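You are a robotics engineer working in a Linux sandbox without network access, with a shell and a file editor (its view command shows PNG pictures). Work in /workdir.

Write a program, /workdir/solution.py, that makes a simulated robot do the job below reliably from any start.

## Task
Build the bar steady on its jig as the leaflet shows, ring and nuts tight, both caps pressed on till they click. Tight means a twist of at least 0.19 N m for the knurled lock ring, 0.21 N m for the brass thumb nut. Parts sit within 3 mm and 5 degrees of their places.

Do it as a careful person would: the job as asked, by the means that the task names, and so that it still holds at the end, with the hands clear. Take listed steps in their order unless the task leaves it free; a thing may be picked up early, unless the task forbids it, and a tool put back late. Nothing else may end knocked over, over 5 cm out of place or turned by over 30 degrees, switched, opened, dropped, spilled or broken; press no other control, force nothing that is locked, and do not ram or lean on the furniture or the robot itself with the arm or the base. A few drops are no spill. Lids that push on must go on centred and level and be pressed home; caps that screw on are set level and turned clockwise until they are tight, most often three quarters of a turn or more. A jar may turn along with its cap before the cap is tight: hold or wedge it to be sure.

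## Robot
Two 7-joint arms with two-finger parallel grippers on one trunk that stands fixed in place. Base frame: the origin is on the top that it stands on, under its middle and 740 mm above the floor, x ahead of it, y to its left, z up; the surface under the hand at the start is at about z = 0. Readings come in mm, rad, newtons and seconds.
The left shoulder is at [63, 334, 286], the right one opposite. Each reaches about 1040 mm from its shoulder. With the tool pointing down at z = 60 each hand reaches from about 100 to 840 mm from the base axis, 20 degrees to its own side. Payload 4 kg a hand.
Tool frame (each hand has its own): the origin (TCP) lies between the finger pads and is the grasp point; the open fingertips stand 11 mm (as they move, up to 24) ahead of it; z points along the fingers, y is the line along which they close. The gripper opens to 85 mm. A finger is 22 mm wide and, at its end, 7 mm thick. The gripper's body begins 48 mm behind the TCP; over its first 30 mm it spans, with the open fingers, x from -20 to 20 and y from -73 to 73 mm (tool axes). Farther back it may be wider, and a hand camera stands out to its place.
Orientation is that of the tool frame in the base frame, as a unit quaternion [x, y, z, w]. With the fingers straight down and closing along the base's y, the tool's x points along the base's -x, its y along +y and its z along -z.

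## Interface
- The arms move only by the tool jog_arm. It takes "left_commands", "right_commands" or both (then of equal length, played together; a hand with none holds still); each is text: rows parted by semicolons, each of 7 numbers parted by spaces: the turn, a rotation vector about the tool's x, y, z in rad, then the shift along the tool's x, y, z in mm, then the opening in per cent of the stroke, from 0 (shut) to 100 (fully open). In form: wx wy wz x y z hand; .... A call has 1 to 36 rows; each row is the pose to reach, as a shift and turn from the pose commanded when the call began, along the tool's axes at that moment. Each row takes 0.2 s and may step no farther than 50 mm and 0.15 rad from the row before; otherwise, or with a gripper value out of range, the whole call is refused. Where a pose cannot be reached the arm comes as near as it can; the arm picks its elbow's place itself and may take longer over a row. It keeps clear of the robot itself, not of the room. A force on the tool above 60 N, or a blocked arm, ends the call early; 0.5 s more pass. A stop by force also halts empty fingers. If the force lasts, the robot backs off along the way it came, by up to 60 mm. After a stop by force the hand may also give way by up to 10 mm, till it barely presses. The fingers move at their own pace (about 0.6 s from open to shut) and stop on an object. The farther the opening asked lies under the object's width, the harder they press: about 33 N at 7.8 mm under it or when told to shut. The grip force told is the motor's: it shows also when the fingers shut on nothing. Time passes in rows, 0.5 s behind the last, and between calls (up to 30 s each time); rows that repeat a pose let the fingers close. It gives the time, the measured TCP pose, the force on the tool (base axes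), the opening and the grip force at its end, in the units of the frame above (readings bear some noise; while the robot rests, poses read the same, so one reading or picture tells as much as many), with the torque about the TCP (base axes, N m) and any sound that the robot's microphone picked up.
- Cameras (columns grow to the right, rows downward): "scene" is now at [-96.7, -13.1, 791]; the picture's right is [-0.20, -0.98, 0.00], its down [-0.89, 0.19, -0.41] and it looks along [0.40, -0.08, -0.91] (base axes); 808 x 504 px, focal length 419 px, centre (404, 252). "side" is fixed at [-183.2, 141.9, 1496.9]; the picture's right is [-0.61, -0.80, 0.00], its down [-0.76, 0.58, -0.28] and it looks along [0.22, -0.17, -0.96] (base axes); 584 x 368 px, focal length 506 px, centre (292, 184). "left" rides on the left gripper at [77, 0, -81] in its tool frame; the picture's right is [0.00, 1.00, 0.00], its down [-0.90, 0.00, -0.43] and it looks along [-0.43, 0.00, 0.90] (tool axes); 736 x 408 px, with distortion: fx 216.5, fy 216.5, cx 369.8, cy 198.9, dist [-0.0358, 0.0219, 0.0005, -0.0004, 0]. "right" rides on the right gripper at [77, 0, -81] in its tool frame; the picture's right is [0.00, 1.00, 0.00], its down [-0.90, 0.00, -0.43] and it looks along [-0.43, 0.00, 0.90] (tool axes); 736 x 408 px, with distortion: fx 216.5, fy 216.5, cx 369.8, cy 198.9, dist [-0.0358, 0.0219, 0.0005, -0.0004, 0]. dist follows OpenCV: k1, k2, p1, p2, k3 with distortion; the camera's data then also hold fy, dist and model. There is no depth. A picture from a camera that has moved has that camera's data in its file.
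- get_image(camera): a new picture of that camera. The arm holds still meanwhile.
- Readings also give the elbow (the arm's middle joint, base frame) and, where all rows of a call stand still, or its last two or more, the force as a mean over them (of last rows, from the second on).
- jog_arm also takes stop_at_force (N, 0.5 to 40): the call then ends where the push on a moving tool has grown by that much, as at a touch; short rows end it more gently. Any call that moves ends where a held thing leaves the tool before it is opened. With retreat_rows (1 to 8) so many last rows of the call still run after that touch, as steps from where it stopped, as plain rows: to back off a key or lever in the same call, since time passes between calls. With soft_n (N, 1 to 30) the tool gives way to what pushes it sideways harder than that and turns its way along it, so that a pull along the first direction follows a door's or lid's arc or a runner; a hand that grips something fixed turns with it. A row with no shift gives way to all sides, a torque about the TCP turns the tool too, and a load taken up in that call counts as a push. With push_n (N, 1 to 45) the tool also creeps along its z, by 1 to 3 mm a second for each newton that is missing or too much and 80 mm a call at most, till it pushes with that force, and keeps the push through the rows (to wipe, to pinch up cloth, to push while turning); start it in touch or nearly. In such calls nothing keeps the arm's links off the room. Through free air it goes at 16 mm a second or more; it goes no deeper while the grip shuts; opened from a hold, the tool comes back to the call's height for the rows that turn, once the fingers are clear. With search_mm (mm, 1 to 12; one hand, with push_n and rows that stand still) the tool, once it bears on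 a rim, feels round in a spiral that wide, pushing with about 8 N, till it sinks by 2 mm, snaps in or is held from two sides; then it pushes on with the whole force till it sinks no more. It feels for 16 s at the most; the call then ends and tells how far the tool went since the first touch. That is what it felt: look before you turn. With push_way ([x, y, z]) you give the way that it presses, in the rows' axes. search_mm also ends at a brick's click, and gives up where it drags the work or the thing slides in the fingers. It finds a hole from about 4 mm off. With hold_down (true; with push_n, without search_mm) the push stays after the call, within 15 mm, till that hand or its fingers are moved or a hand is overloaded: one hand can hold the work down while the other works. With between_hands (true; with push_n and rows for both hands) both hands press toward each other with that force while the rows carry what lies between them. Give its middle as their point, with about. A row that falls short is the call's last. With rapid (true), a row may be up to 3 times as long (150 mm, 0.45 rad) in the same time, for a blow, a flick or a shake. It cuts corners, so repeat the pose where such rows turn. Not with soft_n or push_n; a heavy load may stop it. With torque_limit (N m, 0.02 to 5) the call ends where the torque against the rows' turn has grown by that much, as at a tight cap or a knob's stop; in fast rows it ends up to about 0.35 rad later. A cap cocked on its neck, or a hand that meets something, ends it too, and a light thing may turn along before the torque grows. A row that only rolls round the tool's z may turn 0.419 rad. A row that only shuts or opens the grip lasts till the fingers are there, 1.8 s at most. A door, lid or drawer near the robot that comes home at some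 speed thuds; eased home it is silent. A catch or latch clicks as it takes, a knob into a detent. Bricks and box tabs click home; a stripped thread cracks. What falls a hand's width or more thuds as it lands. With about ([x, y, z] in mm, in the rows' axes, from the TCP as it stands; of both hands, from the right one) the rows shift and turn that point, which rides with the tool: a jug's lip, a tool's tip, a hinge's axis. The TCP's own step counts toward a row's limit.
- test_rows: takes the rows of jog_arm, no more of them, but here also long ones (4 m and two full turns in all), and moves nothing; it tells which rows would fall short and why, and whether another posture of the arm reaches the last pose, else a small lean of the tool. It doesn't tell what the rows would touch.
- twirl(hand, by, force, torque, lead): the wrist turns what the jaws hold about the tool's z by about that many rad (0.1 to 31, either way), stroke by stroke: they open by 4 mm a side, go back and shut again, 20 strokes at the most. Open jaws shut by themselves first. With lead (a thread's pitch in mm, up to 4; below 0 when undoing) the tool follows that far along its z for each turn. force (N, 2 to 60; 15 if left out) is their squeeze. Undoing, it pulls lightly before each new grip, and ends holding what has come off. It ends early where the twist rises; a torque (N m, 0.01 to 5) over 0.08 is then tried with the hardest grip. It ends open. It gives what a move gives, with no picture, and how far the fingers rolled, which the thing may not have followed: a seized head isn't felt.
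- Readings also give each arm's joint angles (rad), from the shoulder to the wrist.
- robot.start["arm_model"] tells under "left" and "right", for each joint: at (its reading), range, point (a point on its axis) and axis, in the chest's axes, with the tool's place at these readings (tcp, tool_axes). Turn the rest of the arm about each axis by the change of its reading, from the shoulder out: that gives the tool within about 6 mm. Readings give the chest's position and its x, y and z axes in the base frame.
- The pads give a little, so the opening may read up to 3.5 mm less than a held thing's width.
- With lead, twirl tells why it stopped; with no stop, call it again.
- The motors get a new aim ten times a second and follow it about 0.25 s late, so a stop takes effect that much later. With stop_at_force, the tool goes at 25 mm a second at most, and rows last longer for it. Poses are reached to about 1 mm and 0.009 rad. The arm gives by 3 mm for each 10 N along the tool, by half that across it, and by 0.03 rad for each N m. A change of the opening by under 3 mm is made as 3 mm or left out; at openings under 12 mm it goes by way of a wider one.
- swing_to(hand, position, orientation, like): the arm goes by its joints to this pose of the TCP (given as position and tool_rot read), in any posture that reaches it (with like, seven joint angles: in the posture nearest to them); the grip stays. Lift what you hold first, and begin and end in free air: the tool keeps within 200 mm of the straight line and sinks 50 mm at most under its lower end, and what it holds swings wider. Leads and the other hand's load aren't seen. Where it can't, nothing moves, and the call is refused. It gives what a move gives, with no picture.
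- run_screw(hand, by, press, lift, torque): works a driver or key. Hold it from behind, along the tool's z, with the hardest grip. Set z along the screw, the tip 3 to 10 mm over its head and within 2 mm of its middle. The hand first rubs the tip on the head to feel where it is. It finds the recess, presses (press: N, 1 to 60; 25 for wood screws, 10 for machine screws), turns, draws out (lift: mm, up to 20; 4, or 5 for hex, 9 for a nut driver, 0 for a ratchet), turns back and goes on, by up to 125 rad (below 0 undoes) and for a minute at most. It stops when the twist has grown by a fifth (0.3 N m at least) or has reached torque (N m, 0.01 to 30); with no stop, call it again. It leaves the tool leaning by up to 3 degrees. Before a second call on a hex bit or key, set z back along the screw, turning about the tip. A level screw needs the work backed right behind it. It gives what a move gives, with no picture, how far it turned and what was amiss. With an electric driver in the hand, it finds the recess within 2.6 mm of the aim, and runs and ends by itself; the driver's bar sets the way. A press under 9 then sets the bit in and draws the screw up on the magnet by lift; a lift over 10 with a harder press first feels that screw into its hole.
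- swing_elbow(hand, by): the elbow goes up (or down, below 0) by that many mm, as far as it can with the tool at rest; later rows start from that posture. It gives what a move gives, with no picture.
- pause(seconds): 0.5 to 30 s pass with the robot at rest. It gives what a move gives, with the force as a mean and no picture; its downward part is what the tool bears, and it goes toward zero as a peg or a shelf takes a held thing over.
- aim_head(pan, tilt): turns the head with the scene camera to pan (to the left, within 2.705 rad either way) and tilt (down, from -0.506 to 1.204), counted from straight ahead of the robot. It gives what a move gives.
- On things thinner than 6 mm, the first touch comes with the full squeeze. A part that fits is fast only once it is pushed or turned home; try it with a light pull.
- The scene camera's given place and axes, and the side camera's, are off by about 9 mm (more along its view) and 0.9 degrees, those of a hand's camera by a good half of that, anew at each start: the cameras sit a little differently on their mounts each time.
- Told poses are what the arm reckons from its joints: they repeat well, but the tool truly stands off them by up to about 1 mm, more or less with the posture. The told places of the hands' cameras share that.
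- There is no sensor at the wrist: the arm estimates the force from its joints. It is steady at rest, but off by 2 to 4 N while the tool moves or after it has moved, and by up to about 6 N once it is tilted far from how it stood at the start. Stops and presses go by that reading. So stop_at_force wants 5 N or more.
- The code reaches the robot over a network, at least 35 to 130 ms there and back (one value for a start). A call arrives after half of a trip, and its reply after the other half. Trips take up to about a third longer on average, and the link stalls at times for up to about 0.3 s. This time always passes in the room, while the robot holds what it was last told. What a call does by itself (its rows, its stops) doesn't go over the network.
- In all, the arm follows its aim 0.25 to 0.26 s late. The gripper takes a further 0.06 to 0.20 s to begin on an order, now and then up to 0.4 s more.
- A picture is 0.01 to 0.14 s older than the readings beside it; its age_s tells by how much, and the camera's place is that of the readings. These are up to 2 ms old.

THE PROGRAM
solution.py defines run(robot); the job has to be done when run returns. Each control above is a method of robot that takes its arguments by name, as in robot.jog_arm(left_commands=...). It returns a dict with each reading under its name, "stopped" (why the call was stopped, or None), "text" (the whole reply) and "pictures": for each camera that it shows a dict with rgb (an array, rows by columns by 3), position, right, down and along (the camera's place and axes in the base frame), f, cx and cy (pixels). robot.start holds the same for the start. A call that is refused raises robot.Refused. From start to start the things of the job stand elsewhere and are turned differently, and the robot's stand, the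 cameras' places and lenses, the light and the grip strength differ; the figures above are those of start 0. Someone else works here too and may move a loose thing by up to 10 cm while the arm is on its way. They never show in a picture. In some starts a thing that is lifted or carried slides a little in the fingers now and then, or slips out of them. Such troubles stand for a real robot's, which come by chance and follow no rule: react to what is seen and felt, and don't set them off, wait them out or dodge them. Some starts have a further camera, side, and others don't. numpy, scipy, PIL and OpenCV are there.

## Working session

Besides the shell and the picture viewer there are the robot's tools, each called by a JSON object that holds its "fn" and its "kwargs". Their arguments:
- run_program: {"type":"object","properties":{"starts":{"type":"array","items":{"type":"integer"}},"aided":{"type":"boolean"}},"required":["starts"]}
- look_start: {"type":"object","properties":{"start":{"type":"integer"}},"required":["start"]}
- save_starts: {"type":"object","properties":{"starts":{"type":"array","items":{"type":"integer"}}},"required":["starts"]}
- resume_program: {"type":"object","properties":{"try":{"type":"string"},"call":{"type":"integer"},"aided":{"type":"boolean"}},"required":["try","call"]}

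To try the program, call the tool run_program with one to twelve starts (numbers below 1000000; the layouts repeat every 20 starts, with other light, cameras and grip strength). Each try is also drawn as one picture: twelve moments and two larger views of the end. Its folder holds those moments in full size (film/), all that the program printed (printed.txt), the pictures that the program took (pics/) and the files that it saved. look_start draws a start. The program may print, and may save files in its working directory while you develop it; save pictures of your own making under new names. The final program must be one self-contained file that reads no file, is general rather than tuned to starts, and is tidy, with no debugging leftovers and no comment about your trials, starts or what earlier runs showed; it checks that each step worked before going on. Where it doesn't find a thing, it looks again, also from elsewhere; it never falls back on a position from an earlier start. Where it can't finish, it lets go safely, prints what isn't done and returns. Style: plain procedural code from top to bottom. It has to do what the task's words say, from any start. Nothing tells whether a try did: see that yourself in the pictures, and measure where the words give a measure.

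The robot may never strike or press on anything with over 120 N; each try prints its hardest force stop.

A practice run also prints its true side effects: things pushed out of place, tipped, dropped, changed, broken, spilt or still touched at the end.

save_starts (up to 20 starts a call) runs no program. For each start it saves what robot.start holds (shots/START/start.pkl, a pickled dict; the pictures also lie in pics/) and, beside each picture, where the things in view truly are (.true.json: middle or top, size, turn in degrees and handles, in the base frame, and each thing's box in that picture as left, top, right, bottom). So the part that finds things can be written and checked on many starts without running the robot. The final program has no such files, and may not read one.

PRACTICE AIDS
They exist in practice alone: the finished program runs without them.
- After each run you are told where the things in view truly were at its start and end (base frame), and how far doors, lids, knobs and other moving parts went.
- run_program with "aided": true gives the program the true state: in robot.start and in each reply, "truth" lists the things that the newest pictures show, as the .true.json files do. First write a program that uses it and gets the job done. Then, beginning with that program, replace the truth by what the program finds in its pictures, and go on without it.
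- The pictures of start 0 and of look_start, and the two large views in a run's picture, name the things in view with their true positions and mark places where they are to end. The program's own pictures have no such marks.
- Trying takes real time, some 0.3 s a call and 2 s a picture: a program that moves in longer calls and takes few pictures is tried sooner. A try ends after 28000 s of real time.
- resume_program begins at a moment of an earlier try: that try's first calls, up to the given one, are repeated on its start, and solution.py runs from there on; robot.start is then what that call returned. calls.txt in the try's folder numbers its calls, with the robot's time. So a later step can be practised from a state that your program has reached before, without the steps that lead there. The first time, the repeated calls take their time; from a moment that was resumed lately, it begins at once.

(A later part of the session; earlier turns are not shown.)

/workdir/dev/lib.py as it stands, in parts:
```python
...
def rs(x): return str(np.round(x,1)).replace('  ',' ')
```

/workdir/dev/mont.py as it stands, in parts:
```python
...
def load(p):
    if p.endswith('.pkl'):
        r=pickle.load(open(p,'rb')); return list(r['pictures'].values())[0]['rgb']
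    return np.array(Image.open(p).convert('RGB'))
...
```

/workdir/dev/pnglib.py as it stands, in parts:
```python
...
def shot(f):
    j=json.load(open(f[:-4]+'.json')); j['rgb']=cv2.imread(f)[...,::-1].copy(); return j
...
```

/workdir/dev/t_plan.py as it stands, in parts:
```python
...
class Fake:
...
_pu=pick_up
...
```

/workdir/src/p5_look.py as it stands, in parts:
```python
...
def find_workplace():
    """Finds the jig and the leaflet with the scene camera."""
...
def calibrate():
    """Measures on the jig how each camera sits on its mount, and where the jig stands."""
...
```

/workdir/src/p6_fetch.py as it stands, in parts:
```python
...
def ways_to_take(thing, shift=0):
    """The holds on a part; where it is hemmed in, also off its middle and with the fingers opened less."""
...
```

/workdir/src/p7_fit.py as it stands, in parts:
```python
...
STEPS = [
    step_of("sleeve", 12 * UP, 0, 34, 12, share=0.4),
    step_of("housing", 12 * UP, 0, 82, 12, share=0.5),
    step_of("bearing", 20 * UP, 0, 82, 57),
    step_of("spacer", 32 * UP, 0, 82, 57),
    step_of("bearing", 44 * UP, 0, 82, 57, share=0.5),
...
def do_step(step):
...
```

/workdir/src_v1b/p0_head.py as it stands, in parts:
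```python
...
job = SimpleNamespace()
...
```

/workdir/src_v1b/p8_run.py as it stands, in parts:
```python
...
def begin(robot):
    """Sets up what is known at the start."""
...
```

{"fn": "run_program", "kwargs": {"starts": [152,153,154,155,156,157,158,159,160,161,162,163]}}

```text
start 152: the program ran to its end; ended at 1510 s after 907 calls; force stops 0; side effects: none; picture: runs/040_start152/film.png
truly, at the start (base frame, mm): bronze sleeve middle [248.0, 297.0, 35.0], turned -163.0 degrees; blue steady housing middle [367.0, 270.0, 25.0], turned -100.0 degrees; ball bearing middle [359.0, 426.0, 6.0], turned 59.0 degrees; ball bearing middle [213.0, 141.0, 6.0], turned -64.0 degrees; black spacer ring middle [53.0, 193.0, 6.0], turned -151.0 degrees; short link middle [348.0, -305.0, 19.0], turned -28.0 degrees; short link middle [322.0, -356.0, 19.0], turned -28.0 degrees; short link middle [295.0, -406.0, 19.0], turned -28.0 degrees; knurled lock ring middle [68.0, -235.0, 9.0], turned 16.0 degrees; brass thumb nut middle [115.0, -555.0, 8.0], turned 116.0 degrees; brass thumb nut middle [356.0, -476.0, 8.0], turned 78.0 degrees; brass thumb nut middle [415.0, -515.0, 8.0], turned -92.0 degrees; yellow dust cap middle [442.0, -292.0, 10.0], turned -44.0 degrees; red grease cap middle [138.0, -57.0, 8.0], turned 47.0 degrees; leaflet middle [598.0, -184.0, 133.0], turned -85.0 degrees; wooden link rest middle [322.0, -356.0, 8.0], turned -28.0 degrees
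truly, at the end (base frame, mm): bronze sleeve middle [312.0, -105.0, 47.0], turned 173.0 degrees; blue steady housing middle [325.0, -105.0, 37.0], turned -90.0 degrees; ball bearing middle [312.0, -105.0, 26.0], turned -10.0 degrees; ball bearing middle [312.0, -105.0, 50.0], turned -89.0 degrees; black spacer ring middle [312.0, -105.0, 38.0], turned 164.0 degrees; short link middle [383.0, -65.0, 26.0], turned -90.0 degrees; short link middle [243.0, -65.0, 26.0], turned 30.0 degrees; short link middle [311.0, -186.0, 26.0], turned -30.0 degrees; knurled lock ring middle [312.0, -105.0, 66.0], turned 11.0 degrees; brass thumb nut middle [277.0, -165.0, 38.0], turned 29.0 degrees; brass thumb nut middle [277.0, -44.0, 38.0], turned -19.0 degrees; brass thumb nut middle [382.0, -105.0, 38.0], turned 86.0 degrees; yellow dust cap middle [312.0, -105.0, 84.0], turned -15.0 degrees; red grease cap middle [262.0, -105.0, 38.0], turned 32.0 degrees
The bar steady is built.

start 153: the program ran to its end; ended at 2209 s after 1371 calls; force stops 0; side effects: none; picture: runs/040_start153/film.png
truly, at the start (base frame, mm): bronze sleeve middle [379.0, 504.0, 35.0], turned 100.0 degrees; blue steady housing middle [482.0, 290.0, 25.0], turned -34.0 degrees; ball bearing middle [315.0, 417.0, 6.0], turned 145.0 degrees; ball bearing middle [217.0, 323.0, 6.0], turned -42.0 degrees; black spacer ring middle [627.0, 518.0, 6.0], turned 110.0 degrees; short link middle [114.0, -65.0, 19.0], turned -48.0 degrees; short link middle [72.0, -104.0, 19.0], turned -48.0 degrees; short link middle [29.0, -142.0, 19.0], turned -48.0 degrees; knurled lock ring middle [-98.0, 152.0, 9.0], turned -168.0 degrees; brass thumb nut middle [191.0, -3.0, 8.0], turned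 -46.0 degrees; brass thumb nut middle [267.0, -133.0, 8.0], turned 81.0 degrees; brass thumb nut middle [10.0, 135.0, 8.0], turned 147.0 degrees; yellow dust cap middle [63.0, 192.0, 10.0], turned 112.0 degrees; red grease cap middle [114.0, 236.0, 8.0], turned 165.0 degrees; leaflet middle [551.0, -26.0, 133.0], turned -134.0 degrees
truly, at the end (base frame, mm): bronze sleeve middle [288.0, 129.0, 47.0], turned 38.0 degrees; blue steady housing middle [297.0, 120.0, 37.0], turned -135.0 degrees; ball bearing middle [288.0, 130.0, 50.0], turned 95.0 degrees; ball bearing middle [288.0, 130.0, 26.0], turned -53.0 degrees; black spacer ring middle [288.0, 130.0, 38.0], turned 60.0 degrees; short link middle [230.0, 73.0, 26.0], turned -75.0 degrees; short link middle [366.0, 108.0, 26.0], turned 45.0 degrees; short link middle [267.0, 208.0, 26.0], turned -15.0 degrees; knurled lock ring middle [288.0, 129.0, 66.0], turned 178.0 degrees; brass thumb nut middle [337.0, 80.0, 38.0], turned 29.0 degrees; brass thumb nut middle [306.0, 197.0, 38.0], turned -139.0 degrees; brass thumb nut middle [220.0, 112.0, 38.0], turned 4.0 degrees; yellow dust cap middle [288.0, 129.0, 84.0], turned 83.0 degrees; red grease cap middle [253.0, 165.0, 38.0], turned 98.0 degrees
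the nut slipped out of the fingers; trying again
The bar steady is built.

start 154: the program ran to its end; ended at 1426 s after 887 calls; force stops 0; side effects: none; picture: runs/040_start154/film.png
truly, at the start (base frame, mm): bronze sleeve middle [247.0, -317.0, 35.0], turned -27.0 degrees; blue steady housing middle [387.0, 301.0, 25.0], turned -25.0 degrees; ball bearing middle [266.0, 114.0, 6.0], turned 139.0 degrees; ball bearing middle [94.0, -78.0, 6.0], turned -158.0 degrees; black spacer ring middle [106.0, 199.0, 6.0], turned -78.0 degrees; short link middle [394.0, -352.0, 19.0], turned -2.0 degrees; short link middle [392.0, -409.0, 19.0], turned -2.0 degrees; short link middle [391.0, -466.0, 19.0], turned -2.0 degrees; knurled lock ring middle [175.0, -569.0, 9.0], turned 64.0 degrees; brass thumb nut middle [300.0, -427.0, 8.0], turned 160.0 degrees; brass thumb nut middle [470.0, -256.0, 8.0], turned -55.0 degrees; brass thumb nut middle [172.0, -440.0, 8.0], turned -48.0 degrees; yellow dust cap middle [173.0, -364.0, 10.0], turned 126.0 degrees; red grease cap middle [374.0, -258.0, 8.0], turned -56.0 degrees; leaflet middle [605.0, -83.0, 133.0], turned -90.0 degrees; wooden link rest middle [392.0, -409.0, 8.0], turned -2.0 degrees
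truly, at the end (base frame, mm): bronze sleeve middle [312.0, -105.0, 47.0], turned -14.0 degrees; blue steady housing middle [325.0, -105.0, 37.0], turned -90.0 degrees; ball bearing middle [312.0, -105.0, 26.0], turned 124.0 degrees; ball bearing middle [312.0, -105.0, 50.0], turned -131.0 degrees; black spacer ring middle [312.0, -105.0, 38.0], turned -115.0 degrees; short link middle [243.0, -65.0, 26.0], turned 30.0 degrees; short link middle [312.0, -186.0, 26.0], turned -31.0 degrees; short link middle [383.0, -64.0, 26.0], turned 90.0 degrees; knurled lock ring middle [312.0, -105.0, 66.0], turned -174.0 degrees; brass thumb nut middle [382.0, -105.0, 38.0], turned -33.0 degrees; brass thumb nut middle [278.0, -44.0, 38.0], turned -10.0 degrees; brass thumb nut middle [277.0, -166.0, 38.0], turned -4.0 degrees; yellow dust cap middle [312.0, -105.0, 84.0], turned 180.0 degrees; red grease cap middle [262.0, -105.0, 38.0], turned 31.0 degrees
the fingers did not close on the middle of the nut; trying again
The bar steady is built.

start 155: the program ran to its end; ended at 919 s after 479 calls; force stops 0; side effects: none; picture: runs/040_start155/film.png
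truly, at the start (base frame, mm): bronze sleeve middle [268.0, 473.0, 35.0], turned -159.0 degrees; blue steady housing middle [235.0, 656.0, 25.0], turned 175.0 degrees; ball bearing middle [-19.0, 779.0, 6.0], turned 132.0 degrees; ball bearing middle [3.0, 211.0, 6.0], turned -4.0 degrees; black spacer ring middle [33.0, 427.0, 6.0], turned -32.0 degrees; short link middle [125.0, 59.0, 19.0], turned 24.0 degrees; short link middle [148.0, 7.0, 19.0], turned 24.0 degrees; short link middle [170.0, -45.0, 19.0], turned 24.0 degrees; knurled lock ring middle [-107.0, -45.0, 9.0], turned -157.0 degrees; brass thumb nut middle [309.0, -105.0, 8.0], turned -128.0 degrees; brass thumb nut middle [-41.0, 132.0, 8.0], turned -165.0 degrees; brass thumb nut middle [-64.0, -145.0, 8.0], turned -149.0 degrees; yellow dust cap middle [155.0, -131.0, 10.0], turned -116.0 degrees; red grease cap middle [79.0, 564.0, 8.0], turned 23.0 degrees; leaflet middle [439.0, 335.0, 133.0], turned -95.0 degrees; wooden link rest middle [148.0, 7.0, 8.0], turned 24.0 degrees
truly, at the end (base frame, mm): bronze sleeve middle [162.0, 245.0, 47.0], turned -135.0 degrees; blue steady housing middle [175.0, 245.0, 37.0], turned -90.0 degrees; ball bearing middle [162.0, 245.0, 50.0], turned -1.0 degrees; ball bearing middle [162.0, 245.0, 26.0], turned 17.0 degrees; black spacer ring middle [162.0, 245.0, 38.0], turned 146.0 degrees; short link middle [125.0, 59.0, 19.0], turned 24.0 degrees; short link middle [148.0, 7.0, 19.0], turned 24.0 degrees; short link middle [232.0, 286.0, 26.0], turned 90.0 degrees; knurled lock ring middle [162.0, 245.0, 66.0], turned -136.0 degrees; brass thumb nut middle [309.0, -105.0, 8.0], turned -128.0 degrees; brass thumb nut middle [-41.0, 132.0, 8.0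], turned -165.0 degrees; brass thumb nut middle [-64.0, -145.0, 8.0], turned -149.0 degrees; yellow dust cap middle [155.0, -131.0, 10.0], turned -116.0 degrees; rusty tack plate middle [300.0, -630.0, 225.0], turned 0.0 degrees; top tool cabinet drawer middle [261.0, -800.0, 132.0], slid to 0.0 (shut 0.0, open 375.0); shop rag middle [361.0, -929.0, 223.0], its own corners [[214.0, -1095.0, 223.0], [515.0, -1076.0, 223.0], [503.0, -773.0, 224.0], [201.0, -792.0, 223.0]], 100% lying open
truly, parts that move: top tool cabinet drawer slides from 0 (shut) to 375 (open) mm: 0 at the start, 0 to 0 on the way, 0 at the end
the sleeve slipped out of the fingers; trying again
the sleeve slipped out of the fingers; trying again
Stopped: no hand gets to the place of the link. Not done: link, link, nut, nut, nut, red cap, yellow cap

start 156: the program ran to its end; ended at 1406 s after 867 calls; force stops 0; side effects: none; picture: runs/040_start156/film.png
truly, at the start (base frame, mm): bronze sleeve middle [141.0, -193.0, 35.0], turned -174.0 degrees; blue steady housing middle [485.0, 265.0, 25.0], turned 17.0 degrees; ball bearing middle [329.0, 339.0, 6.0], turned 120.0 degrees; ball bearing middle [235.0, 290.0, 6.0], turned -7.0 degrees; black spacer ring middle [307.0, 95.0, 6.0], turned -154.0 degrees; short link middle [283.0, -280.0, 19.0], turned 3.0 degrees; short link middle [286.0, -336.0, 19.0], turned 3.0 degrees; short link middle [289.0, -393.0, 19.0], turned 3.0 degrees; knurled lock ring middle [131.0, 43.0, 9.0], turned 42.0 degrees; brass thumb nut middle [404.0, -311.0, 8.0], turned 58.0 degrees; brass thumb nut middle [181.0, -308.0, 8.0], turned -105.0 degrees; brass thumb nut middle [187.0, -427.0, 8.0], turned -61.0 degrees; yellow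 dust cap middle [375.0, -561.0, 10.0], turned 172.0 degrees; red grease cap middle [32.0, 169.0, 8.0], turned -41.0 degrees; leaflet middle [588.0, -117.0, 133.0], turned -89.0 degrees; wooden link rest middle [286.0, -336.0, 8.0], turned 3.0 degrees
truly, at the end (base frame, mm): bronze sleeve middle [312.0, -105.0, 47.0], turned -148.0 degrees; blue steady housing middle [325.0, -105.0, 37.0], turned -90.0 degrees; ball bearing middle [312.0, -105.0, 50.0], turned 59.0 degrees; ball bearing middle [312.0, -105.0, 26.0], turned -30.0 degrees; black spacer ring middle [312.0, -105.0, 38.0], turned -155.0 degrees; short link middle [383.0, -64.0, 26.0], turned -90.0 degrees; short link middle [243.0, -65.0, 26.0], turned 30.0 degrees; short link middle [311.0, -185.0, 26.0], turned -30.0 degrees; knurled lock ring middle [312.0, -105.0, 66.0], turned 29.0 degrees; brass thumb nut middle [382.0, -106.0, 38.0], turned -167.0 degrees; brass thumb nut middle [277.0, -44.0, 38.0], turned -48.0 degrees; brass thumb nut middle [277.0, -166.0, 38.0], turned -3.0 degrees; yellow dust cap middle [312.0, -105.0, 84.0], turned -115.0 degrees; red grease cap middle [262.0, -105.0, 38.0], turned -5.0 degrees
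The bar steady is built.

start 157: the program ran to its end; ended at 1853 s after 1123 calls; force stops 0; side effects: none; picture: runs/040_start157/film.png
truly, at the start (base frame, mm): bronze sleeve middle [248.0, 282.0, 35.0], turned 149.0 degrees; blue steady housing middle [382.0, 225.0, 25.0], turned 2.0 degrees; ball bearing middle [460.0, 27.0, 6.0], turned 97.0 degrees; ball bearing middle [148.0, 147.0, 6.0], turned -11.0 degrees; black spacer ring middle [242.0, 196.0, 6.0], turned 66.0 degrees; short link middle [370.0, -283.0, 19.0], turned 1.0 degrees; short link middle [371.0, -340.0, 19.0], turned 1.0 degrees; short link middle [372.0, -397.0, 19.0], turned 1.0 degrees; knurled lock ring middle [311.0, 46.0, 9.0], turned 159.0 degrees; brass thumb nut middle [385.0, -477.0, 8.0], turned -22.0 degrees; brass thumb nut middle [269.0, -414.0, 8.0], turned -19.0 degrees; brass thumb nut middle [188.0, -495.0, 8.0], turned -4.0 degrees; yellow dust cap middle [287.0, -517.0, 10.0], turned 105.0 degrees; red grease cap middle [161.0, 28.0, 8.0], turned -146.0 degrees; leaflet middle [623.0, -88.0, 133.0], turned -90.0 degrees; wooden link rest middle [371.0, -340.0, 8.0], turned 1.0 degrees
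truly, at the end (base frame, mm): bronze sleeve middle [312.0, -105.0, 47.0], turned 129.0 degrees; blue steady housing middle [325.0, -105.0, 37.0], turned -90.0 degrees; ball bearing middle [312.0, -105.0, 26.0], turned 102.0 degrees; ball bearing middle [312.0, -105.0, 50.0], turned -34.0 degrees; black spacer ring middle [312.0, -105.0, 38.0], turned 33.0 degrees; short link middle [383.0, -65.0, 26.0], turned 90.0 degrees; short link middle [311.0, -185.0, 26.0], turned -30.0 degrees; short link middle [242.0, -65.0, 26.0], turned 29.0 degrees; knurled lock ring middle [312.0, -105.0, 66.0], turned -158.0 degrees; brass thumb nut middle [382.0, -105.0, 38.0], turned 147.0 degrees; brass thumb nut middle [277.0, -44.0, 38.0], turned 124.0 degrees; brass thumb nut middle [277.0, -165.0, 38.0], turned 172.0 degrees; yellow dust cap middle [312.0, -105.0, 84.0], turned -176.0 degrees; red grease cap middle [262.0, -105.0, 38.0], turned -110.0 degrees
the right arm was stopped on its way: stopped (right hand): the held thing left the tool; the commanded pose is now the measured one; trying again
the link slipped out of the fingers; trying again
the nut slipped out of the fingers; trying again
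The bar steady is built.

start 158: the program ran to its end; ended at 431 s after 262 calls; force stops 0; side effects: none; picture: runs/040_start158/film.png
truly, at the start (base frame, mm): bronze sleeve middle [-4.0, 585.0, 35.0], turned 27.0 degrees; blue steady housing middle [129.0, 489.0, 25.0], turned 108.0 degrees; ball bearing middle [333.0, 246.0, 6.0], turned 59.0 degrees; ball bearing middle [207.0, 345.0, 6.0], turned 82.0 degrees; black spacer ring middle [139.0, 686.0, 6.0], turned -98.0 degrees; short link middle [248.0, -2.0, 19.0], turned -34.0 degrees; short link middle [216.0, -49.0, 19.0], turned -34.0 degrees; short link middle [184.0, -97.0, 19.0], turned -34.0 degrees; knurled lock ring middle [-16.0, 91.0, 9.0], turned -97.0 degrees; brass thumb nut middle [148.0, -219.0, 8.0], turned 156.0 degrees; brass thumb nut middle [-25.0, -164.0, 8.0], turned -24.0 degrees; brass thumb nut middle [339.0, -138.0, 8.0], turned -153.0 degrees; yellow dust cap middle [83.0, -84.0, 10.0], turned -53.0 degrees; red grease cap middle [277.0, 542.0, 8.0], turned 56.0 degrees; leaflet middle [490.0, 113.0, 133.0], turned -87.0 degrees; wooden link rest middle [216.0, -49.0, 8.0], turned -34.0 degrees
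truly, at the end (base frame, mm): bronze sleeve middle [456.0, 440.0, 35.0], turned 11.0 degrees; blue steady housing middle [129.0, 489.0, 25.0], turned 108.0 degrees; ball bearing middle [333.0, 246.0, 6.0], turned 59.0 degrees; ball bearing middle [207.0, 345.0, 6.0], turned 82.0 degrees; black spacer ring middle [139.0, 686.0, 6.0], turned -98.0 degrees; short link middle [248.0, -2.0, 19.0], turned -34.0 degrees; short link middle [216.0, -49.0, 19.0], turned -34.0 degrees; short link middle [184.0, -97.0, 19.0], turned -34.0 degrees; knurled lock ring middle [-16.0, 91.0, 9.0], turned -97.0 degrees; brass thumb nut middle [148.0, -219.0, 8.0], turned 156.0 degrees; brass thumb nut middle [-25.0, -164.0, 8.0], turned -24.0 degrees; brass thumb nut middle [339.0, -138.0, 8.0], turned -153.0 degrees; yellow dust cap middle [83.0, -84.0, 10.0], turned -53.0 degrees; red grease cap middle [277.0, 542.0, 8.0], turned 56.0 degrees; rusty tack plate middle [350.0, -680.0, 225.0], turned 0.0 degrees; top tool cabinet drawer middle [311.0, -850.0, 132.0], slid to 0.0 (shut 0.0, open 375.0)
truly, parts that move: top tool cabinet drawer slides from 0 (shut) to 375 (open) mm: 0 at the start, 0 to 0 on the way, 0 at the end
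there is no free spot for the sleeve; trying again
there is no free spot for the sleeve; trying again
there is no free spot for the sleeve; trying again
there is no free spot for the sleeve; trying again
there is no free spot for the sleeve; trying again
there is no free spot for the sleeve; trying again
there is no free spot for the sleeve; trying again
there is no free spot for the sleeve; trying again
there is no free spot for the sleeve; trying again
there is no free spot for the sleeve; trying again
there is no free spot for the sleeve; trying again
there is no free spot for the sleeve; trying again
there is no free spot for the sleeve; trying again
Stopped: there is no free spot for the sleeve. Not done: sleeve, housing, bearing, spacer, bearing, lock ring, link, link, link, nut, nut, nut, red cap, yellow cap

start 159: the program ran to its end; ended at 1429 s after 869 calls; force stops 0; side effects: none; picture: runs/040_start159/film.png
truly, at the start (base frame, mm): bronze sleeve middle [447.0, -132.0, 35.0], turned 159.0 degrees; blue steady housing middle [314.0, 171.0, 25.0], turned -85.0 degrees; ball bearing middle [237.0, 35.0, 6.0], turned -44.0 degrees; ball bearing middle [133.0, -24.0, 6.0], turned 5.0 degrees; black spacer ring middle [41.0, 112.0, 6.0], turned 51.0 degrees; short link middle [375.0, -350.0, 19.0], turned 3.0 degrees; short link middle [379.0, -407.0, 19.0], turned 3.0 degrees; short link middle [382.0, -464.0, 19.0], turned 3.0 degrees; knurled lock ring middle [95.0, -113.0, 9.0], turned -19.0 degrees; brass thumb nut middle [435.0, -210.0, 8.0], turned -124.0 degrees; brass thumb nut middle [158.0, -295.0, 8.0], turned -20.0 degrees; brass thumb nut middle [266.0, -521.0, 8.0], turned 157.0 degrees; yellow dust cap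 middle [407.0, -562.0, 10.0], turned -166.0 degrees; red grease cap middle [99.0, 30.0, 8.0], turned 170.0 degrees; leaflet middle [586.0, -107.0, 133.0], turned -88.0 degrees; wooden link rest middle [379.0, -407.0, 8.0], turned 3.0 degrees
truly, at the end (base frame, mm): bronze sleeve middle [312.0, -155.0, 47.0], turned 143.0 degrees; blue steady housing middle [325.0, -155.0, 37.0], turned -90.0 degrees; ball bearing middle [312.0, -155.0, 26.0], turned -38.0 degrees; ball bearing middle [312.0, -155.0, 50.0], turned -27.0 degrees; black spacer ring middle [312.0, -155.0, 38.0], turned -2.0 degrees; short link middle [311.0, -236.0, 26.0], turned -30.0 degrees; short link middle [382.0, -114.0, 26.0], turned 90.0 degrees; short link middle [243.0, -114.0, 26.0], turned 29.0 degrees; knurled lock ring middle [312.0, -155.0, 66.0], turned 42.0 degrees; brass thumb nut middle [277.0, -94.0, 38.0], turned 42.0 degrees; brass thumb nut middle [277.0, -216.0, 38.0], turned 132.0 degrees; brass thumb nut middle [382.0, -155.0, 38.0], turned -32.0 degrees; yellow dust cap middle [312.0, -155.0, 84.0], turned -89.0 degrees; red grease cap middle [262.0, -155.0, 38.0], turned -152.0 degrees
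The bar steady is built.

start 160: the program ran to its end; ended at 1545 s after 916 calls; force stops 0; side effects: none; picture: runs/040_start160/film.png
truly, at the start (base frame, mm): bronze sleeve middle [120.0, 193.0, 35.0], turned 140.0 degrees; blue steady housing middle [389.0, 260.0, 25.0], turned 105.0 degrees; ball bearing middle [118.0, 29.0, 6.0], turned -149.0 degrees; ball bearing middle [29.0, 85.0, 6.0], turned -5.0 degrees; black spacer ring middle [308.0, 93.0, 6.0], turned 25.0 degrees; short link middle [238.0, -361.0, 19.0], turned 14.0 degrees; short link middle [251.0, -416.0, 19.0], turned 14.0 degrees; short link middle [265.0, -471.0, 19.0], turned 14.0 degrees; knurled lock ring middle [125.0, -147.0, 9.0], turned 95.0 degrees; brass thumb nut middle [308.0, -290.0, 8.0], turned -162.0 degrees; brass thumb nut middle [162.0, -251.0, 8.0], turned -123.0 degrees; brass thumb nut middle [466.0, -473.0, 8.0], turned 2.0 degrees; yellow dust cap middle [524.0, -431.0, 10.0], turned 34.0 degrees; red grease cap middle [454.0, -34.0, 8.0], turned -36.0 degrees; leaflet middle [589.0, -91.0, 133.0], turned -88.0 degrees; wooden link rest middle [251.0, -416.0, 8.0], turned 14.0 degrees
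truly, at the end (base frame, mm): bronze sleeve middle [312.0, -105.0, 47.0], turned 110.0 degrees; blue steady housing middle [325.0, -105.0, 37.0], turned -90.0 degrees; ball bearing middle [312.0, -105.0, 50.0], turned -160.0 degrees; ball bearing middle [312.0, -105.0, 26.0], turned -55.0 degrees; black spacer ring middle [312.0, -106.0, 38.0], turned 10.0 degrees; short link middle [243.0, -65.0, 26.0], turned 30.0 degrees; short link middle [383.0, -65.0, 26.0], turned 90.0 degrees; short link middle [312.0, -186.0, 26.0], turned 151.0 degrees; knurled lock ring middle [312.0, -105.0, 66.0], turned 126.0 degrees; brass thumb nut middle [382.0, -105.0, 38.0], turned -106.0 degrees; brass thumb nut middle [277.0, -166.0, 38.0], turned -49.0 degrees; brass thumb nut middle [278.0, -45.0, 38.0], turned 139.0 degrees; yellow dust cap middle [312.0, -105.0, 84.0], turned 81.0 degrees; red grease cap middle [262.0, -105.0, 38.0], turned -53.0 degrees
the fingers did not close on the middle of the bearing; trying again
the bearing is not where it was seen; trying again
there is no room to take the link from this side; trying again
The bar steady is built.

start 161: the program ran to its end; ended at 1602 s after 958 calls; force stops 0; side effects: none; picture: runs/040_start161/film.png
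truly, at the start (base frame, mm): bronze sleeve middle [304.0, -269.0, 35.0], turned 126.0 degrees; blue steady housing middle [339.0, 231.0, 25.0], turned -10.0 degrees; ball bearing middle [179.0, 243.0, 6.0], turned 13.0 degrees; ball bearing middle [80.0, -68.0, 6.0], turned -121.0 degrees; black spacer ring middle [232.0, 87.0, 6.0], turned -48.0 degrees; short link middle [321.0, -340.0, 19.0], turned 4.0 degrees; short link middle [326.0, -397.0, 19.0], turned 4.0 degrees; short link middle [330.0, -453.0, 19.0], turned 4.0 degrees; knurled lock ring middle [169.0, -408.0, 9.0], turned 10.0 degrees; brass thumb nut middle [179.0, -601.0, 8.0], turned 59.0 degrees; brass thumb nut middle [98.0, -429.0, 8.0], turned 85.0 degrees; brass thumb nut middle [273.0, -541.0, 8.0], turned 40.0 degrees; yellow dust cap middle [72.0, -203.0, 10.0], turned 179.0 degrees; red grease cap middle [135.0, 77.0, 8.0], turned -97.0 degrees; wooden link rest middle [326.0, -397.0, 8.0], turned 4.0 degrees; leaflet middle [532.0, -103.0, 133.0], turned -88.0 degrees
truly, at the end (base frame, mm): bronze sleeve middle [262.0, -105.0, 47.0], turned 157.0 degrees; blue steady housing middle [275.0, -105.0, 37.0], turned -90.0 degrees; ball bearing middle [262.0, -105.0, 26.0], turned -19.0 degrees; ball bearing middle [262.0, -105.0, 50.0], turned -18.0 degrees; black spacer ring middle [262.0, -104.0, 38.0], turned -66.0 degrees; short link middle [263.0, -186.0, 26.0], turned 149.0 degrees; short link middle [192.0, -64.0, 26.0], turned 30.0 degrees; short link middle [333.0, -65.0, 26.0], turned 90.0 degrees; knurled lock ring middle [262.0, -105.0, 66.0], turned 145.0 degrees; brass thumb nut middle [227.0, -44.0, 38.0], turned -76.0 degrees; brass thumb nut middle [227.0, -165.0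, 38.0], turned -36.0 degrees; brass thumb nut middle [332.0, -105.0, 38.0], turned -101.0 degrees; yellow dust cap middle [262.0, -105.0, 84.0], turned -153.0 degrees; red grease cap middle [212.0, -104.0, 38.0], turned 178.0 degrees
the sleeve slipped out of the fingers; trying again
the link slipped out of the fingers; trying again
The bar steady is built.

start 162: the program ran to its end; ended at 1557 s after 913 calls; force stops 0; side effects: none; picture: runs/040_start162/film.png
truly, at the start (base frame, mm): bronze sleeve middle [239.0, 100.0, 35.0], turned -1.0 degrees; blue steady housing middle [476.0, 214.0, 25.0], turned -163.0 degrees; ball bearing middle [397.0, 60.0, 6.0], turned 144.0 degrees; ball bearing middle [272.0, 368.0, 6.0], turned 152.0 degrees; black spacer ring middle [151.0, 192.0, 6.0], turned -30.0 degrees; short link middle [338.0, -297.0, 19.0], turned -1.0 degrees; short link middle [337.0, -354.0, 19.0], turned -1.0 degrees; short link middle [335.0, -411.0, 19.0], turned -1.0 degrees; knurled lock ring middle [95.0, -72.0, 9.0], turned 179.0 degrees; brass thumb nut middle [395.0, -583.0, 8.0], turned 83.0 degrees; brass thumb nut middle [428.0, -271.0, 8.0], turned 127.0 degrees; brass thumb nut middle [95.0, -509.0, 8.0], turned 161.0 degrees; yellow dust cap middle [212.0, -398.0, 10.0], turned -17.0 degrees; red grease cap middle [138.0, 10.0, 8.0], turned -175.0 degrees; leaflet middle [577.0, -168.0, 133.0], turned -90.0 degrees; wooden link rest middle [337.0, -354.0, 8.0], turned -1.0 degrees
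truly, at the end (base frame, mm): bronze sleeve middle [312.0, -105.0, 47.0], turned 0.0 degrees; blue steady housing middle [325.0, -105.0, 37.0], turned -90.0 degrees; ball bearing middle [312.0, -105.0, 26.0], turned 133.0 degrees; ball bearing middle [312.0, -105.0, 50.0], turned 134.0 degrees; black spacer ring middle [312.0, -105.0, 38.0], turned -126.0 degrees; short link middle [383.0, -64.0, 26.0], turned 90.0 degrees; short link middle [311.0, -186.0, 26.0], turned -30.0 degrees; short link middle [243.0, -64.0, 26.0], turned 30.0 degrees; knurled lock ring middle [312.0, -105.0, 66.0], turned -160.0 degrees; brass thumb nut middle [382.0, -105.0, 38.0], turned -104.0 degrees; brass thumb nut middle [277.0, -44.0, 38.0], turned -48.0 degrees; brass thumb nut middle [277.0, -166.0, 38.0], turned -35.0 degrees; yellow dust cap middle [312.0, -105.0, 84.0], turned 34.0 degrees; red grease cap middle [262.0, -105.0, 38.0], turned -144.0 degrees
the right arm was stopped on its way: stopped (right hand): the held thing left the tool; the commanded pose is now the measured one; trying again
the right arm was stopped on its way: stopped (right hand): the held thing left the tool; the commanded pose is now the measured one; trying again
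The bar steady is built.

start 163: the program ran to its end; ended at 1403 s after 860 calls; force stops 0; side effects: none; picture: runs/040_start163/film.png
truly, at the start (base frame, mm): bronze sleeve middle [456.0, -173.0, 35.0], turned 154.0 degrees; blue steady housing middle [396.0, 239.0, 25.0], turned -102.0 degrees; ball bearing middle [285.0, 71.0, 6.0], turned -47.0 degrees; ball bearing middle [195.0, 166.0, 6.0], turned -16.0 degrees; black spacer ring middle [187.0, 366.0, 6.0], turned 76.0 degrees; short link middle [331.0, -310.0, 19.0], turned 0.0 degrees; short link middle [331.0, -367.0, 19.0], turned 0.0 degrees; short link middle [330.0, -424.0, 19.0], turned 0.0 degrees; knurled lock ring middle [110.0, -159.0, 9.0], turned -102.0 degrees; brass thumb nut middle [436.0, -232.0, 8.0], turned -9.0 degrees; brass thumb nut middle [128.0, -541.0, 8.0], turned -143.0 degrees; brass thumb nut middle [435.0, -562.0, 8.0], turned -89.0 degrees; yellow dust cap middle [148.0, -243.0, 10.0], turned 0.0 degrees; red grease cap middle [314.0, -261.0, 8.0], turned 76.0 degrees; leaflet middle [603.0, -170.0, 133.0], turned -90.0 degrees; wooden link rest middle [331.0, -367.0, 8.0], turned 0.0 degrees
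truly, at the end (base frame, mm): bronze sleeve middle [312.0, -105.0, 47.0], turned 145.0 degrees; blue steady housing middle [325.0, -105.0, 37.0], turned -90.0 degrees; ball bearing middle [312.0, -105.0, 50.0], turned -62.0 degrees; ball bearing middle [312.0, -105.0, 26.0], turned -49.0 degrees; black spacer ring middle [312.0, -105.0, 38.0], turned 39.0 degrees; short link middle [312.0, -186.0, 26.0], turned -30.0 degrees; short link middle [383.0, -65.0, 26.0], turned 90.0 degrees; short link middle [242.0, -64.0, 26.0], turned 30.0 degrees; knurled lock ring middle [312.0, -105.0, 66.0], turned -65.0 degrees; brass thumb nut middle [277.0, -44.0, 38.0], turned 39.0 degrees; brass thumb nut middle [277.0, -165.0, 38.0], turned 52.0 degrees; brass thumb nut middle [382.0, -106.0, 38.0], turned 13.0 degrees; yellow dust cap middle [312.0, -105.0, 84.0], turned 28.0 degrees; red grease cap middle [262.0, -105.0, 38.0], turned 147.0 degrees
The bar steady is built.
```

```bash
cd /workdir
ls runs/040_start158/pics | head -80 | tr '\n' ' '; sed -n 20,75p runs/040_start158/calls.txt | tr '\n' ';'; tail -20 runs/040_start158/calls.txt | tr '\n' ';'; cat dev/pnglib.py
```

```text
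000_left.json 000_left.png 000_right.json 000_right.png 000_scene.json 000_scene.png 000_side.json 000_side.png 001_scene.json 001_scene.png 006_left.json 006_left.png 009_left.json 009_left.png 012_left.json 012_left.png 014_left.json 014_left.png 017_left.json 017_left.png 024_right.json 024_right.png 027_right.json 027_right.png 030_right.json 030_right.png 033_right.json 033_right.png 035_right.json 035_right.png 041_scene.json 041_scene.png 043_scene.json 043_scene.png 045_scene.json 045_scene.png 047_scene.json 047_scene.png 049_left.json 049_left.png 058_left.json 058_left.png 069_left.json 069_left.png 077_left.json 077_left.png 088_left.json 088_left.png 096_left.json 096_left.png 106_left.json 106_left.png 114_left.json 114_left.png 124_left.json 124_left.png 132_left.json 132_left.png 142_left.json 142_left.png 150_left.json 150_left.png 160_left.json 160_left.png 167_left.json 167_left.png 178_left.json 178_left.png 185_left.json 185_left.png 195_left.json 195_left.png 203_left.json 203_left.png 213_left.json 213_left.png 220_left.json 220_left.png 231_left.json 231_left.png 20 55.3 s get_image;21 60.9 s swing_to;22 61.0 s get_image;23 66.2 s swing_to;24 66.3 s get_image;25 70.3 s swing_to;26 70.4 s get_image;27 76.1 s swing_to;28 81.2 s swing_to;29 83.4 s swing_to;30 83.5 s get_image;31 85.6 s aim_head;32 85.7 s get_image;33 89.0 s aim_head;34 89.0 s get_image;35 91.8 s aim_head;36 91.8 s get_image;37 96.3 s swing_to;38 96.4 s get_image;39 97.8 s jog_arm;40 97.9 s test_rows;41 98.7 s jog_arm;42 102.1 s jog_arm;43 103.1 s jog_arm;44 104.8 s jog_arm;45 104.8 s get_image;46 105.8 s jog_arm;47 112.3 s swing_to;48 113.0 s jog_arm;49 115.2 s jog_arm;50 116.4 s jog_arm;51 117.5 s jog_arm;52 118.7 s jog_arm;53 119.8 s swing_to;54 119.9 s get_image;55 121.1 s jog_arm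;56 121.2 s test_rows;57 122.0 s jog_arm;58 125.4 s jog_arm;59 126.3 s jog_arm;60 127.5 s jog_arm;61 127.6 s get_image;62 128.6 s jog_arm;63 135.1 s swing_to;64 136.0 s jog_arm;65 138.3 s jog_arm;66 139.3 s jog_arm;67 140.5 s jog_arm;68 141.8 s jog_arm;69 142.8 s swing_to;70 142.9 s get_image;71 143.9 s jog_arm;72 144.0 s test_rows;73 144.8 s jog_arm;74 148.2 s jog_arm;75 149.2 s jog_arm;243 400.6 s jog_arm;244 401.9 s jog_arm;245 403.1 s jog_arm;246 404.3 s swing_to;247 404.4 s get_image;248 405.6 s jog_arm;249 405.6 s test_rows;250 406.4 s jog_arm;251 409.8 s jog_arm;252 410.8 s jog_arm;253 412.0 s jog_arm;254 412.1 s get_image;255 413.1 s jog_arm;256 419.6 s swing_to;257 420.4 s jog_arm;258 422.4 s jog_arm;259 423.5 s jog_arm;260 424.7 s jog_arm;261 425.9 s jog_arm;262 430.7 s swing_to;exec(open('dev/lib.py').read())
def shot(f):
    j=json.load(open(f[:-4]+'.json')); j['rgb']=cv2.imread(f)[...,::-1].copy(); return j
def pview(f,fix=None,width=85.3):
    j=shot(f); v=view_of(j,fix); add_plain_layers(v)
    h='left' if 'left' in f else 'right' if 'right' in f else None
    if not h: return v
    R=Rotation.from_matrix(np.column_stack([[0,1,0],[-.9,0,-.43],[-.43,0,.9]])).as_matrix()
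    A=v.told_axes@R.T; p=v.told_place-A@[77,0,-81.]
    job.now={h+'_position':p,h+'_tool_rot':Rotation.from_matrix(A).as_quat(),h+'_width':width}
    return without(v,own_hand(h))
```

View /workdir/runs/040_start158/film.png

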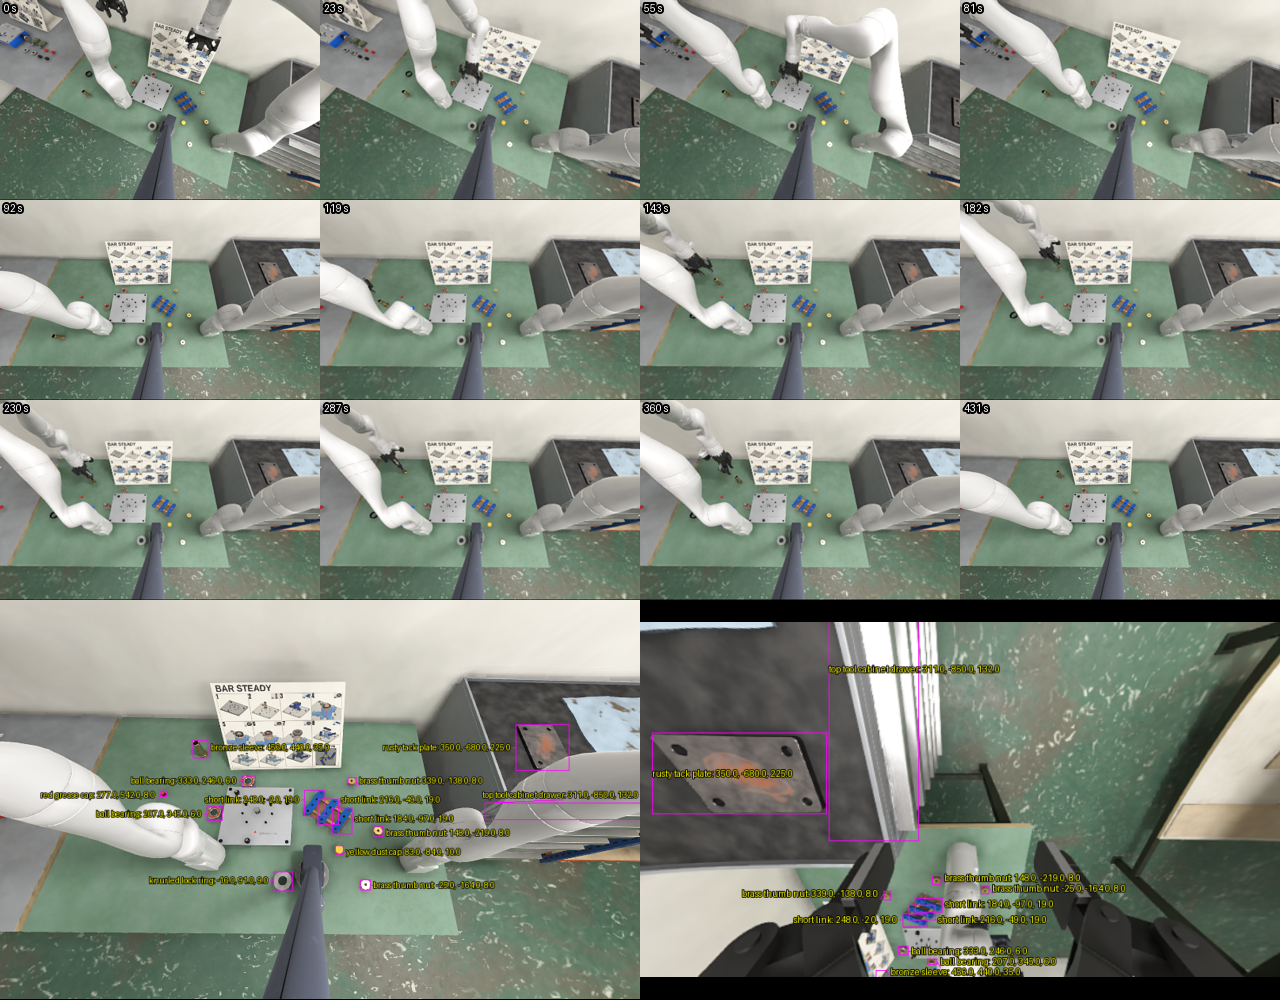

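```bash
cd /workdir; cat dev/t_plan.py; time OMP_NUM_THREADS=1 timeout 300 python3 dev/t_plan.py 18 | cut -c1-220 | head -60; cat dev/rec.py | head -50
```

```text
exec(open('dev/lib.py').read())
def trace(*a,**k): pass
class Fake:
    class Refused(Exception): pass
    def __init__(s,st): s.start=st; s.n=0; s.paths=[]
    def put(s,hand,p,R,j,w=None):
        r=dict(job.now); r[hand+'_position']=list(p); r[hand+'_tool_rot']=Rotation.from_matrix(R).as_quat(); r[hand+'_joint angles']=list(j); r['stopped']=None
        if w is not None: r[hand+'_width']=w
        return r
    def swing_to(s,hand,position,orientation,like):
        s.n+=1
        if job.held:
            J=np.linspace(joints_now(hand),like,int(np.abs(joints_now(hand)-like).max()/0.04)+2); _,_,P,A=forward(hand,J)
            s.paths+=list((P+A@job.held.origin)[:,2])
        return s.put(hand,position,Rotation.from_quat(orientation).as_matrix(),like)
    def test_rows(s,**k): return {'text':''}
    def jog_arm(s,**k):
        hand='left' if 'left_commands' in k else 'right'; row=np.array(k[hand+'_commands'].split(';')[-1].split(),float)
        p=place_now(hand)+axes_now(hand)@row[3:6]; R=axes_now(hand)@about(row[:3]); j=inverse(hand,p[None],R[None])[0][0]
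        return s.put(hand,p,R,j,row[6]*STROKE/100 or KINDS[job.cur].width)
def seen_again(hand,thing): return thing
def shift_in_fingers(*a): return 0,1
def picture(c): return None
def measure(h): return job.jig
def screw_on(step,hold): job.notes.append('s%d'%hold.stroke)
def tamp(*a): pass
def check(step,hand): job.built.append(thing_at(step.kind,place_of(step,job.jig)))
def put_on(step,hold):
    hand=hold.hand; seat=place_of(step,job.jig,step.seat)
    go(hand, with_room(hand, tool_for(hold, seat, step.entry + 25)[0], hold.place + BACK * UP, hold.axes), hold.axes)
    job.low = hand, hold.place + BACK * UP; move(hand,*tool_for(hold,seat,seat[2])); job.notes.append("%s%.0f%s"%(hand[0].upper(),hold.cost,"(t%d,%d)"%(hold.tilt,hold.shift) if hold.tilt or hold.shift else ""))
_pu=pick_up
def pick_up(hold,thing,e): job.notes.append("%s%d"%(hold.hand[0],hold.tilt)); _pu(hold,thing,e)
def look_for(kind): raise Trouble('gone '+kind,99)
J=pickle.load(open('tmp/jigs.pkl','rb'))
def scene(s):
    st=pickle.load(open(f'shots/{s}/start.pkl','rb')); rb=Fake(st); begin(rb); job.jig,job.leaflet=J[s]; job.notes=[]
    T={}
    for f in glob.glob(f'shots/{s}/pics/*.true.json'):
        for t in json.load(open(f))['things']:
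            if t['name'] in NAMES: T[(t['name'],tuple(t['centre']))]=t
    job.loose=[true_thing(t) for t in T.values()]
    for t in job.loose: t.pose[2]=round(t.pose[2])
    for h in HANDS: park(h)
    S=bench_spots(); B=np.vstack([things_balls(),MAST[:13],*[arm_now(h)[:3] for h in HANDS]])
    job.bare=((apart(S[:,None],B[None])-B[:,3]).min(1)>6)&(level_at(S)==0)&(room_gap(with_radius(S+30*UP,0))>10)&(apart(S,np.zeros(2))<750)
    job.bare=job.bare.reshape(BENCH.shape[:2]); return rb
if __name__=='__main__':
  for s in map(int,sys.argv[1:]):
    rb=scene(s); t0=time.time(); out=[]; Z=[]
    for step in STEPS:
        job.cur=step.kind; job.notes=[]; rb.paths=[]
        try: do_step(step)
        except Trouble as e:
            job.notes.append('!!'+str(e)); job.held=job.low=None; check(step,None)
        out.append(step.kind[:3]+':'+'.'.join(job.notes)+('^%d'%max(rb.paths) if rb.paths and max(rb.paths)>135 else '')); Z+=rb.paths
    print(s,' '.join(out),'| z',np.percentile(Z,[25,50,75,95]).round(),rb.n,'%.0fs'%(time.time()-t0),flush=True)
18 sle:l0.r0.R0^345 hou:l-15.r0.R2^273 bea:r0.R3 spa:l0.r0.R3 bea:r0.R3 loc:r-15.r0.R1.s165 lin:r0.R2 lin:r0.R3 lin:l0.L2 nut:l0.L2.s165 nut:l0.r0.R2.s165 nut:l0.r0.R2.s165 red:l0.r0.R3 yel:l15.r0.R2 | z [ 69.  88. 115. 


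# ================================================================ DEV
import pickle, time
np.set_printoptions(precision=2, suppress=True, linewidth=200)
NAMES={'bronze sleeve':'sleeve','blue steady housing':'housing','ball bearing':'bearing','black spacer ring':'spacer','short link':'link','knurled lock ring':'lock ring','brass thumb nut':'nut','yellow dust cap':'yellow cap','red grease cap':'red cap'}
def true_thing(t):
    k=NAMES[t['name']]; p=np.array([*t['centre'][:2],t['foot_top_z'][0],t['yaw']],float)
    if k=='housing':
        p[3]+=90; p[:3]=from_frame(p,[-12,0,0])
    return thing_at(k,p)
class Rec:
    def __init__(s, robot):
        s.r=robot; s.start=robot.start; s.Refused=robot.Refused; s.n=0; s.k=0; s.tag=''; s.truth=robot.start.get('truth'); s.log=open('log.txt','w'); s.t=0
        s.keep(robot.start,'start')
    def keep(s,r,tag):
        for cam,p in r.get('pictures',{}).items():
            q=dict(p); q['png']=cv2.imencode('.png',q.pop('rgb'))[1]
            now=getattr(job,'now',r)
            pickle.dump(dict(cam=cam,pic=q,truth=r.get('truth'),tag=tag,call=s.n,now={k:v for k,v in now.items() if k not in('pictures','text','truth','arm_model')},
                 jig=getattr(job,'jig',None),leaflet=getattr(job,'leaflet',None),fix=dict(getattr(job,'fix',{})),state={k:(np.packbits(v) if k in('bare','unseen') else v) for k,v in vars(job).items() if k not in('robot','now','chance')}),open('p%03d.pkl'%s.k,'wb')); s.k+=1
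    def __getattr__(s,name):
        def call(**kw):
            t0=time.time()
            try: r=getattr(s.r,name)(**kw)
            except s.Refused as e:
                s.log.write('%d %s REFUSED %s %s\n'%(s.n,name,kw,e)); s.log.flush(); print('REFUSED',name,e); raise
            s.n+=1
            if 'truth' in r and r.get('pictures'): s.truth=r['truth']
            if name in('get_image','aim_head'): s.keep(r,s.tag)
            h=kw.get('hand') or ('left' if 'left_commands' in kw else 'right')
            line='%d %s %s'%(s.n,name,{k:v for k,v in kw.items() if 'commands' not in k and k not in('like','orientation','position')})
            if name=='get_image': line+=' p%03d %s'%(s.k-1,s.tag)
            elif name=='test_rows': line+=' '+r['text'][:200]
            elif h+'_position' in r:
                line+=' %s t%.1f %s F%s M%s w%.1f g%.0f j%s'%(h[0],r['time'],r[h+'_position'],r[h+'_ft_force'],r[h+'_moment'],r[h+'_width'],r[h+'_finger_force'],np.array(r[h+'_joint angles']))
                if 'like' in kw: line+=' dj %.2f dp %.1f'%(np.abs(np.array(kw['like'])-r[h+'_joint angles']).max(),np.linalg.norm(np.array(kw['position'])-r[h+'_position']))
                ex={k[:70]:(v[:160] if isinstance(v,str) else v) for k,v in r.items() if not k.startswith(('left_','right_','chest','head','left j','right j')) and k not in ('time','text','truth','pictures') and v is not None}
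                if ex: line+=' '+str(ex)
            s.log.write(line+' [%.1f]\n'%(time.time()-t0)); s.log.flush()
            return r
        return call
real	0m19.411s
user	0m17.255s
sys	0m1.831s
```

```bash
cd /workdir; cat > dev/t_replay.py <<'E'
# t_replay.py RUN : replays the pictures of an unaided try on a kinematic stand-in
exec(open('dev/pnglib.py').read())
def trace(*a,**k): pass
src=open('dev/t_plan.py').read(); exec(src[src.index('class Fake'):src.index('def seen_again')])
RUN=sys.argv[1]; S=int(RUN.split('start')[1])
class Replay(Fake):
    def __init__(s,st):
        Fake.__init__(s,st); s.pics=[f for f in sorted(glob.glob('runs/%s/pics/*.png'%RUN)) if '/000_' not in f]
    def get_image(s,camera):
        f=s.pics.pop(0); assert camera in f,(camera,f); s.last=f; return {'pictures':{camera:shot(f)}}
    def aim_head(s,**k): return job.now
def start():
    rb=Replay(pickle.load(open(f'shots/{S%20}/start.pkl','rb'))); begin(rb); find_workplace(); calibrate(); return rb
def keep(f): pickle.dump({k:v for k,v in vars(job).items() if k!='robot'},open(f,'wb'))
if __name__=='__main__':
    rb=start(); job.cur='sleeve'; n=[0]
    _fs=free_spot; _pu=pick_up
    def free_spot(grasps):
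        n[0]+=1; keep('tmp/fs%d.pkl'%n[0]); t,h=_fs(grasps); print('spot',grasps,rs(t.pose),h.heading,flush=True); return t,h
    def pick_up(hold,thing,e):
        print('pick',hold.hand,hold.tilt,'%.1f'%hold.cost,rs(thing.pose),[(h.hand,h.tilt,round(h.cost,1)) for h in ways_to_take(thing) if h.hand=='right' and not h.tilt][:1],flush=True); _pu(hold,thing,e)
    try: do_step(STEPS[0])
    except Exception as e: print(repr(e))
E
time OMP_NUM_THREADS=1 timeout 200 python3 dev/t_replay.py 040_start158
```

```text
pick left 0.0 0.9 [ -6.1 583.5 -0. -98.1] []
Trouble('there is no free spot for the sleeve')
real	0m11.481s
user	0m11.117s
sys	0m0.284s
```

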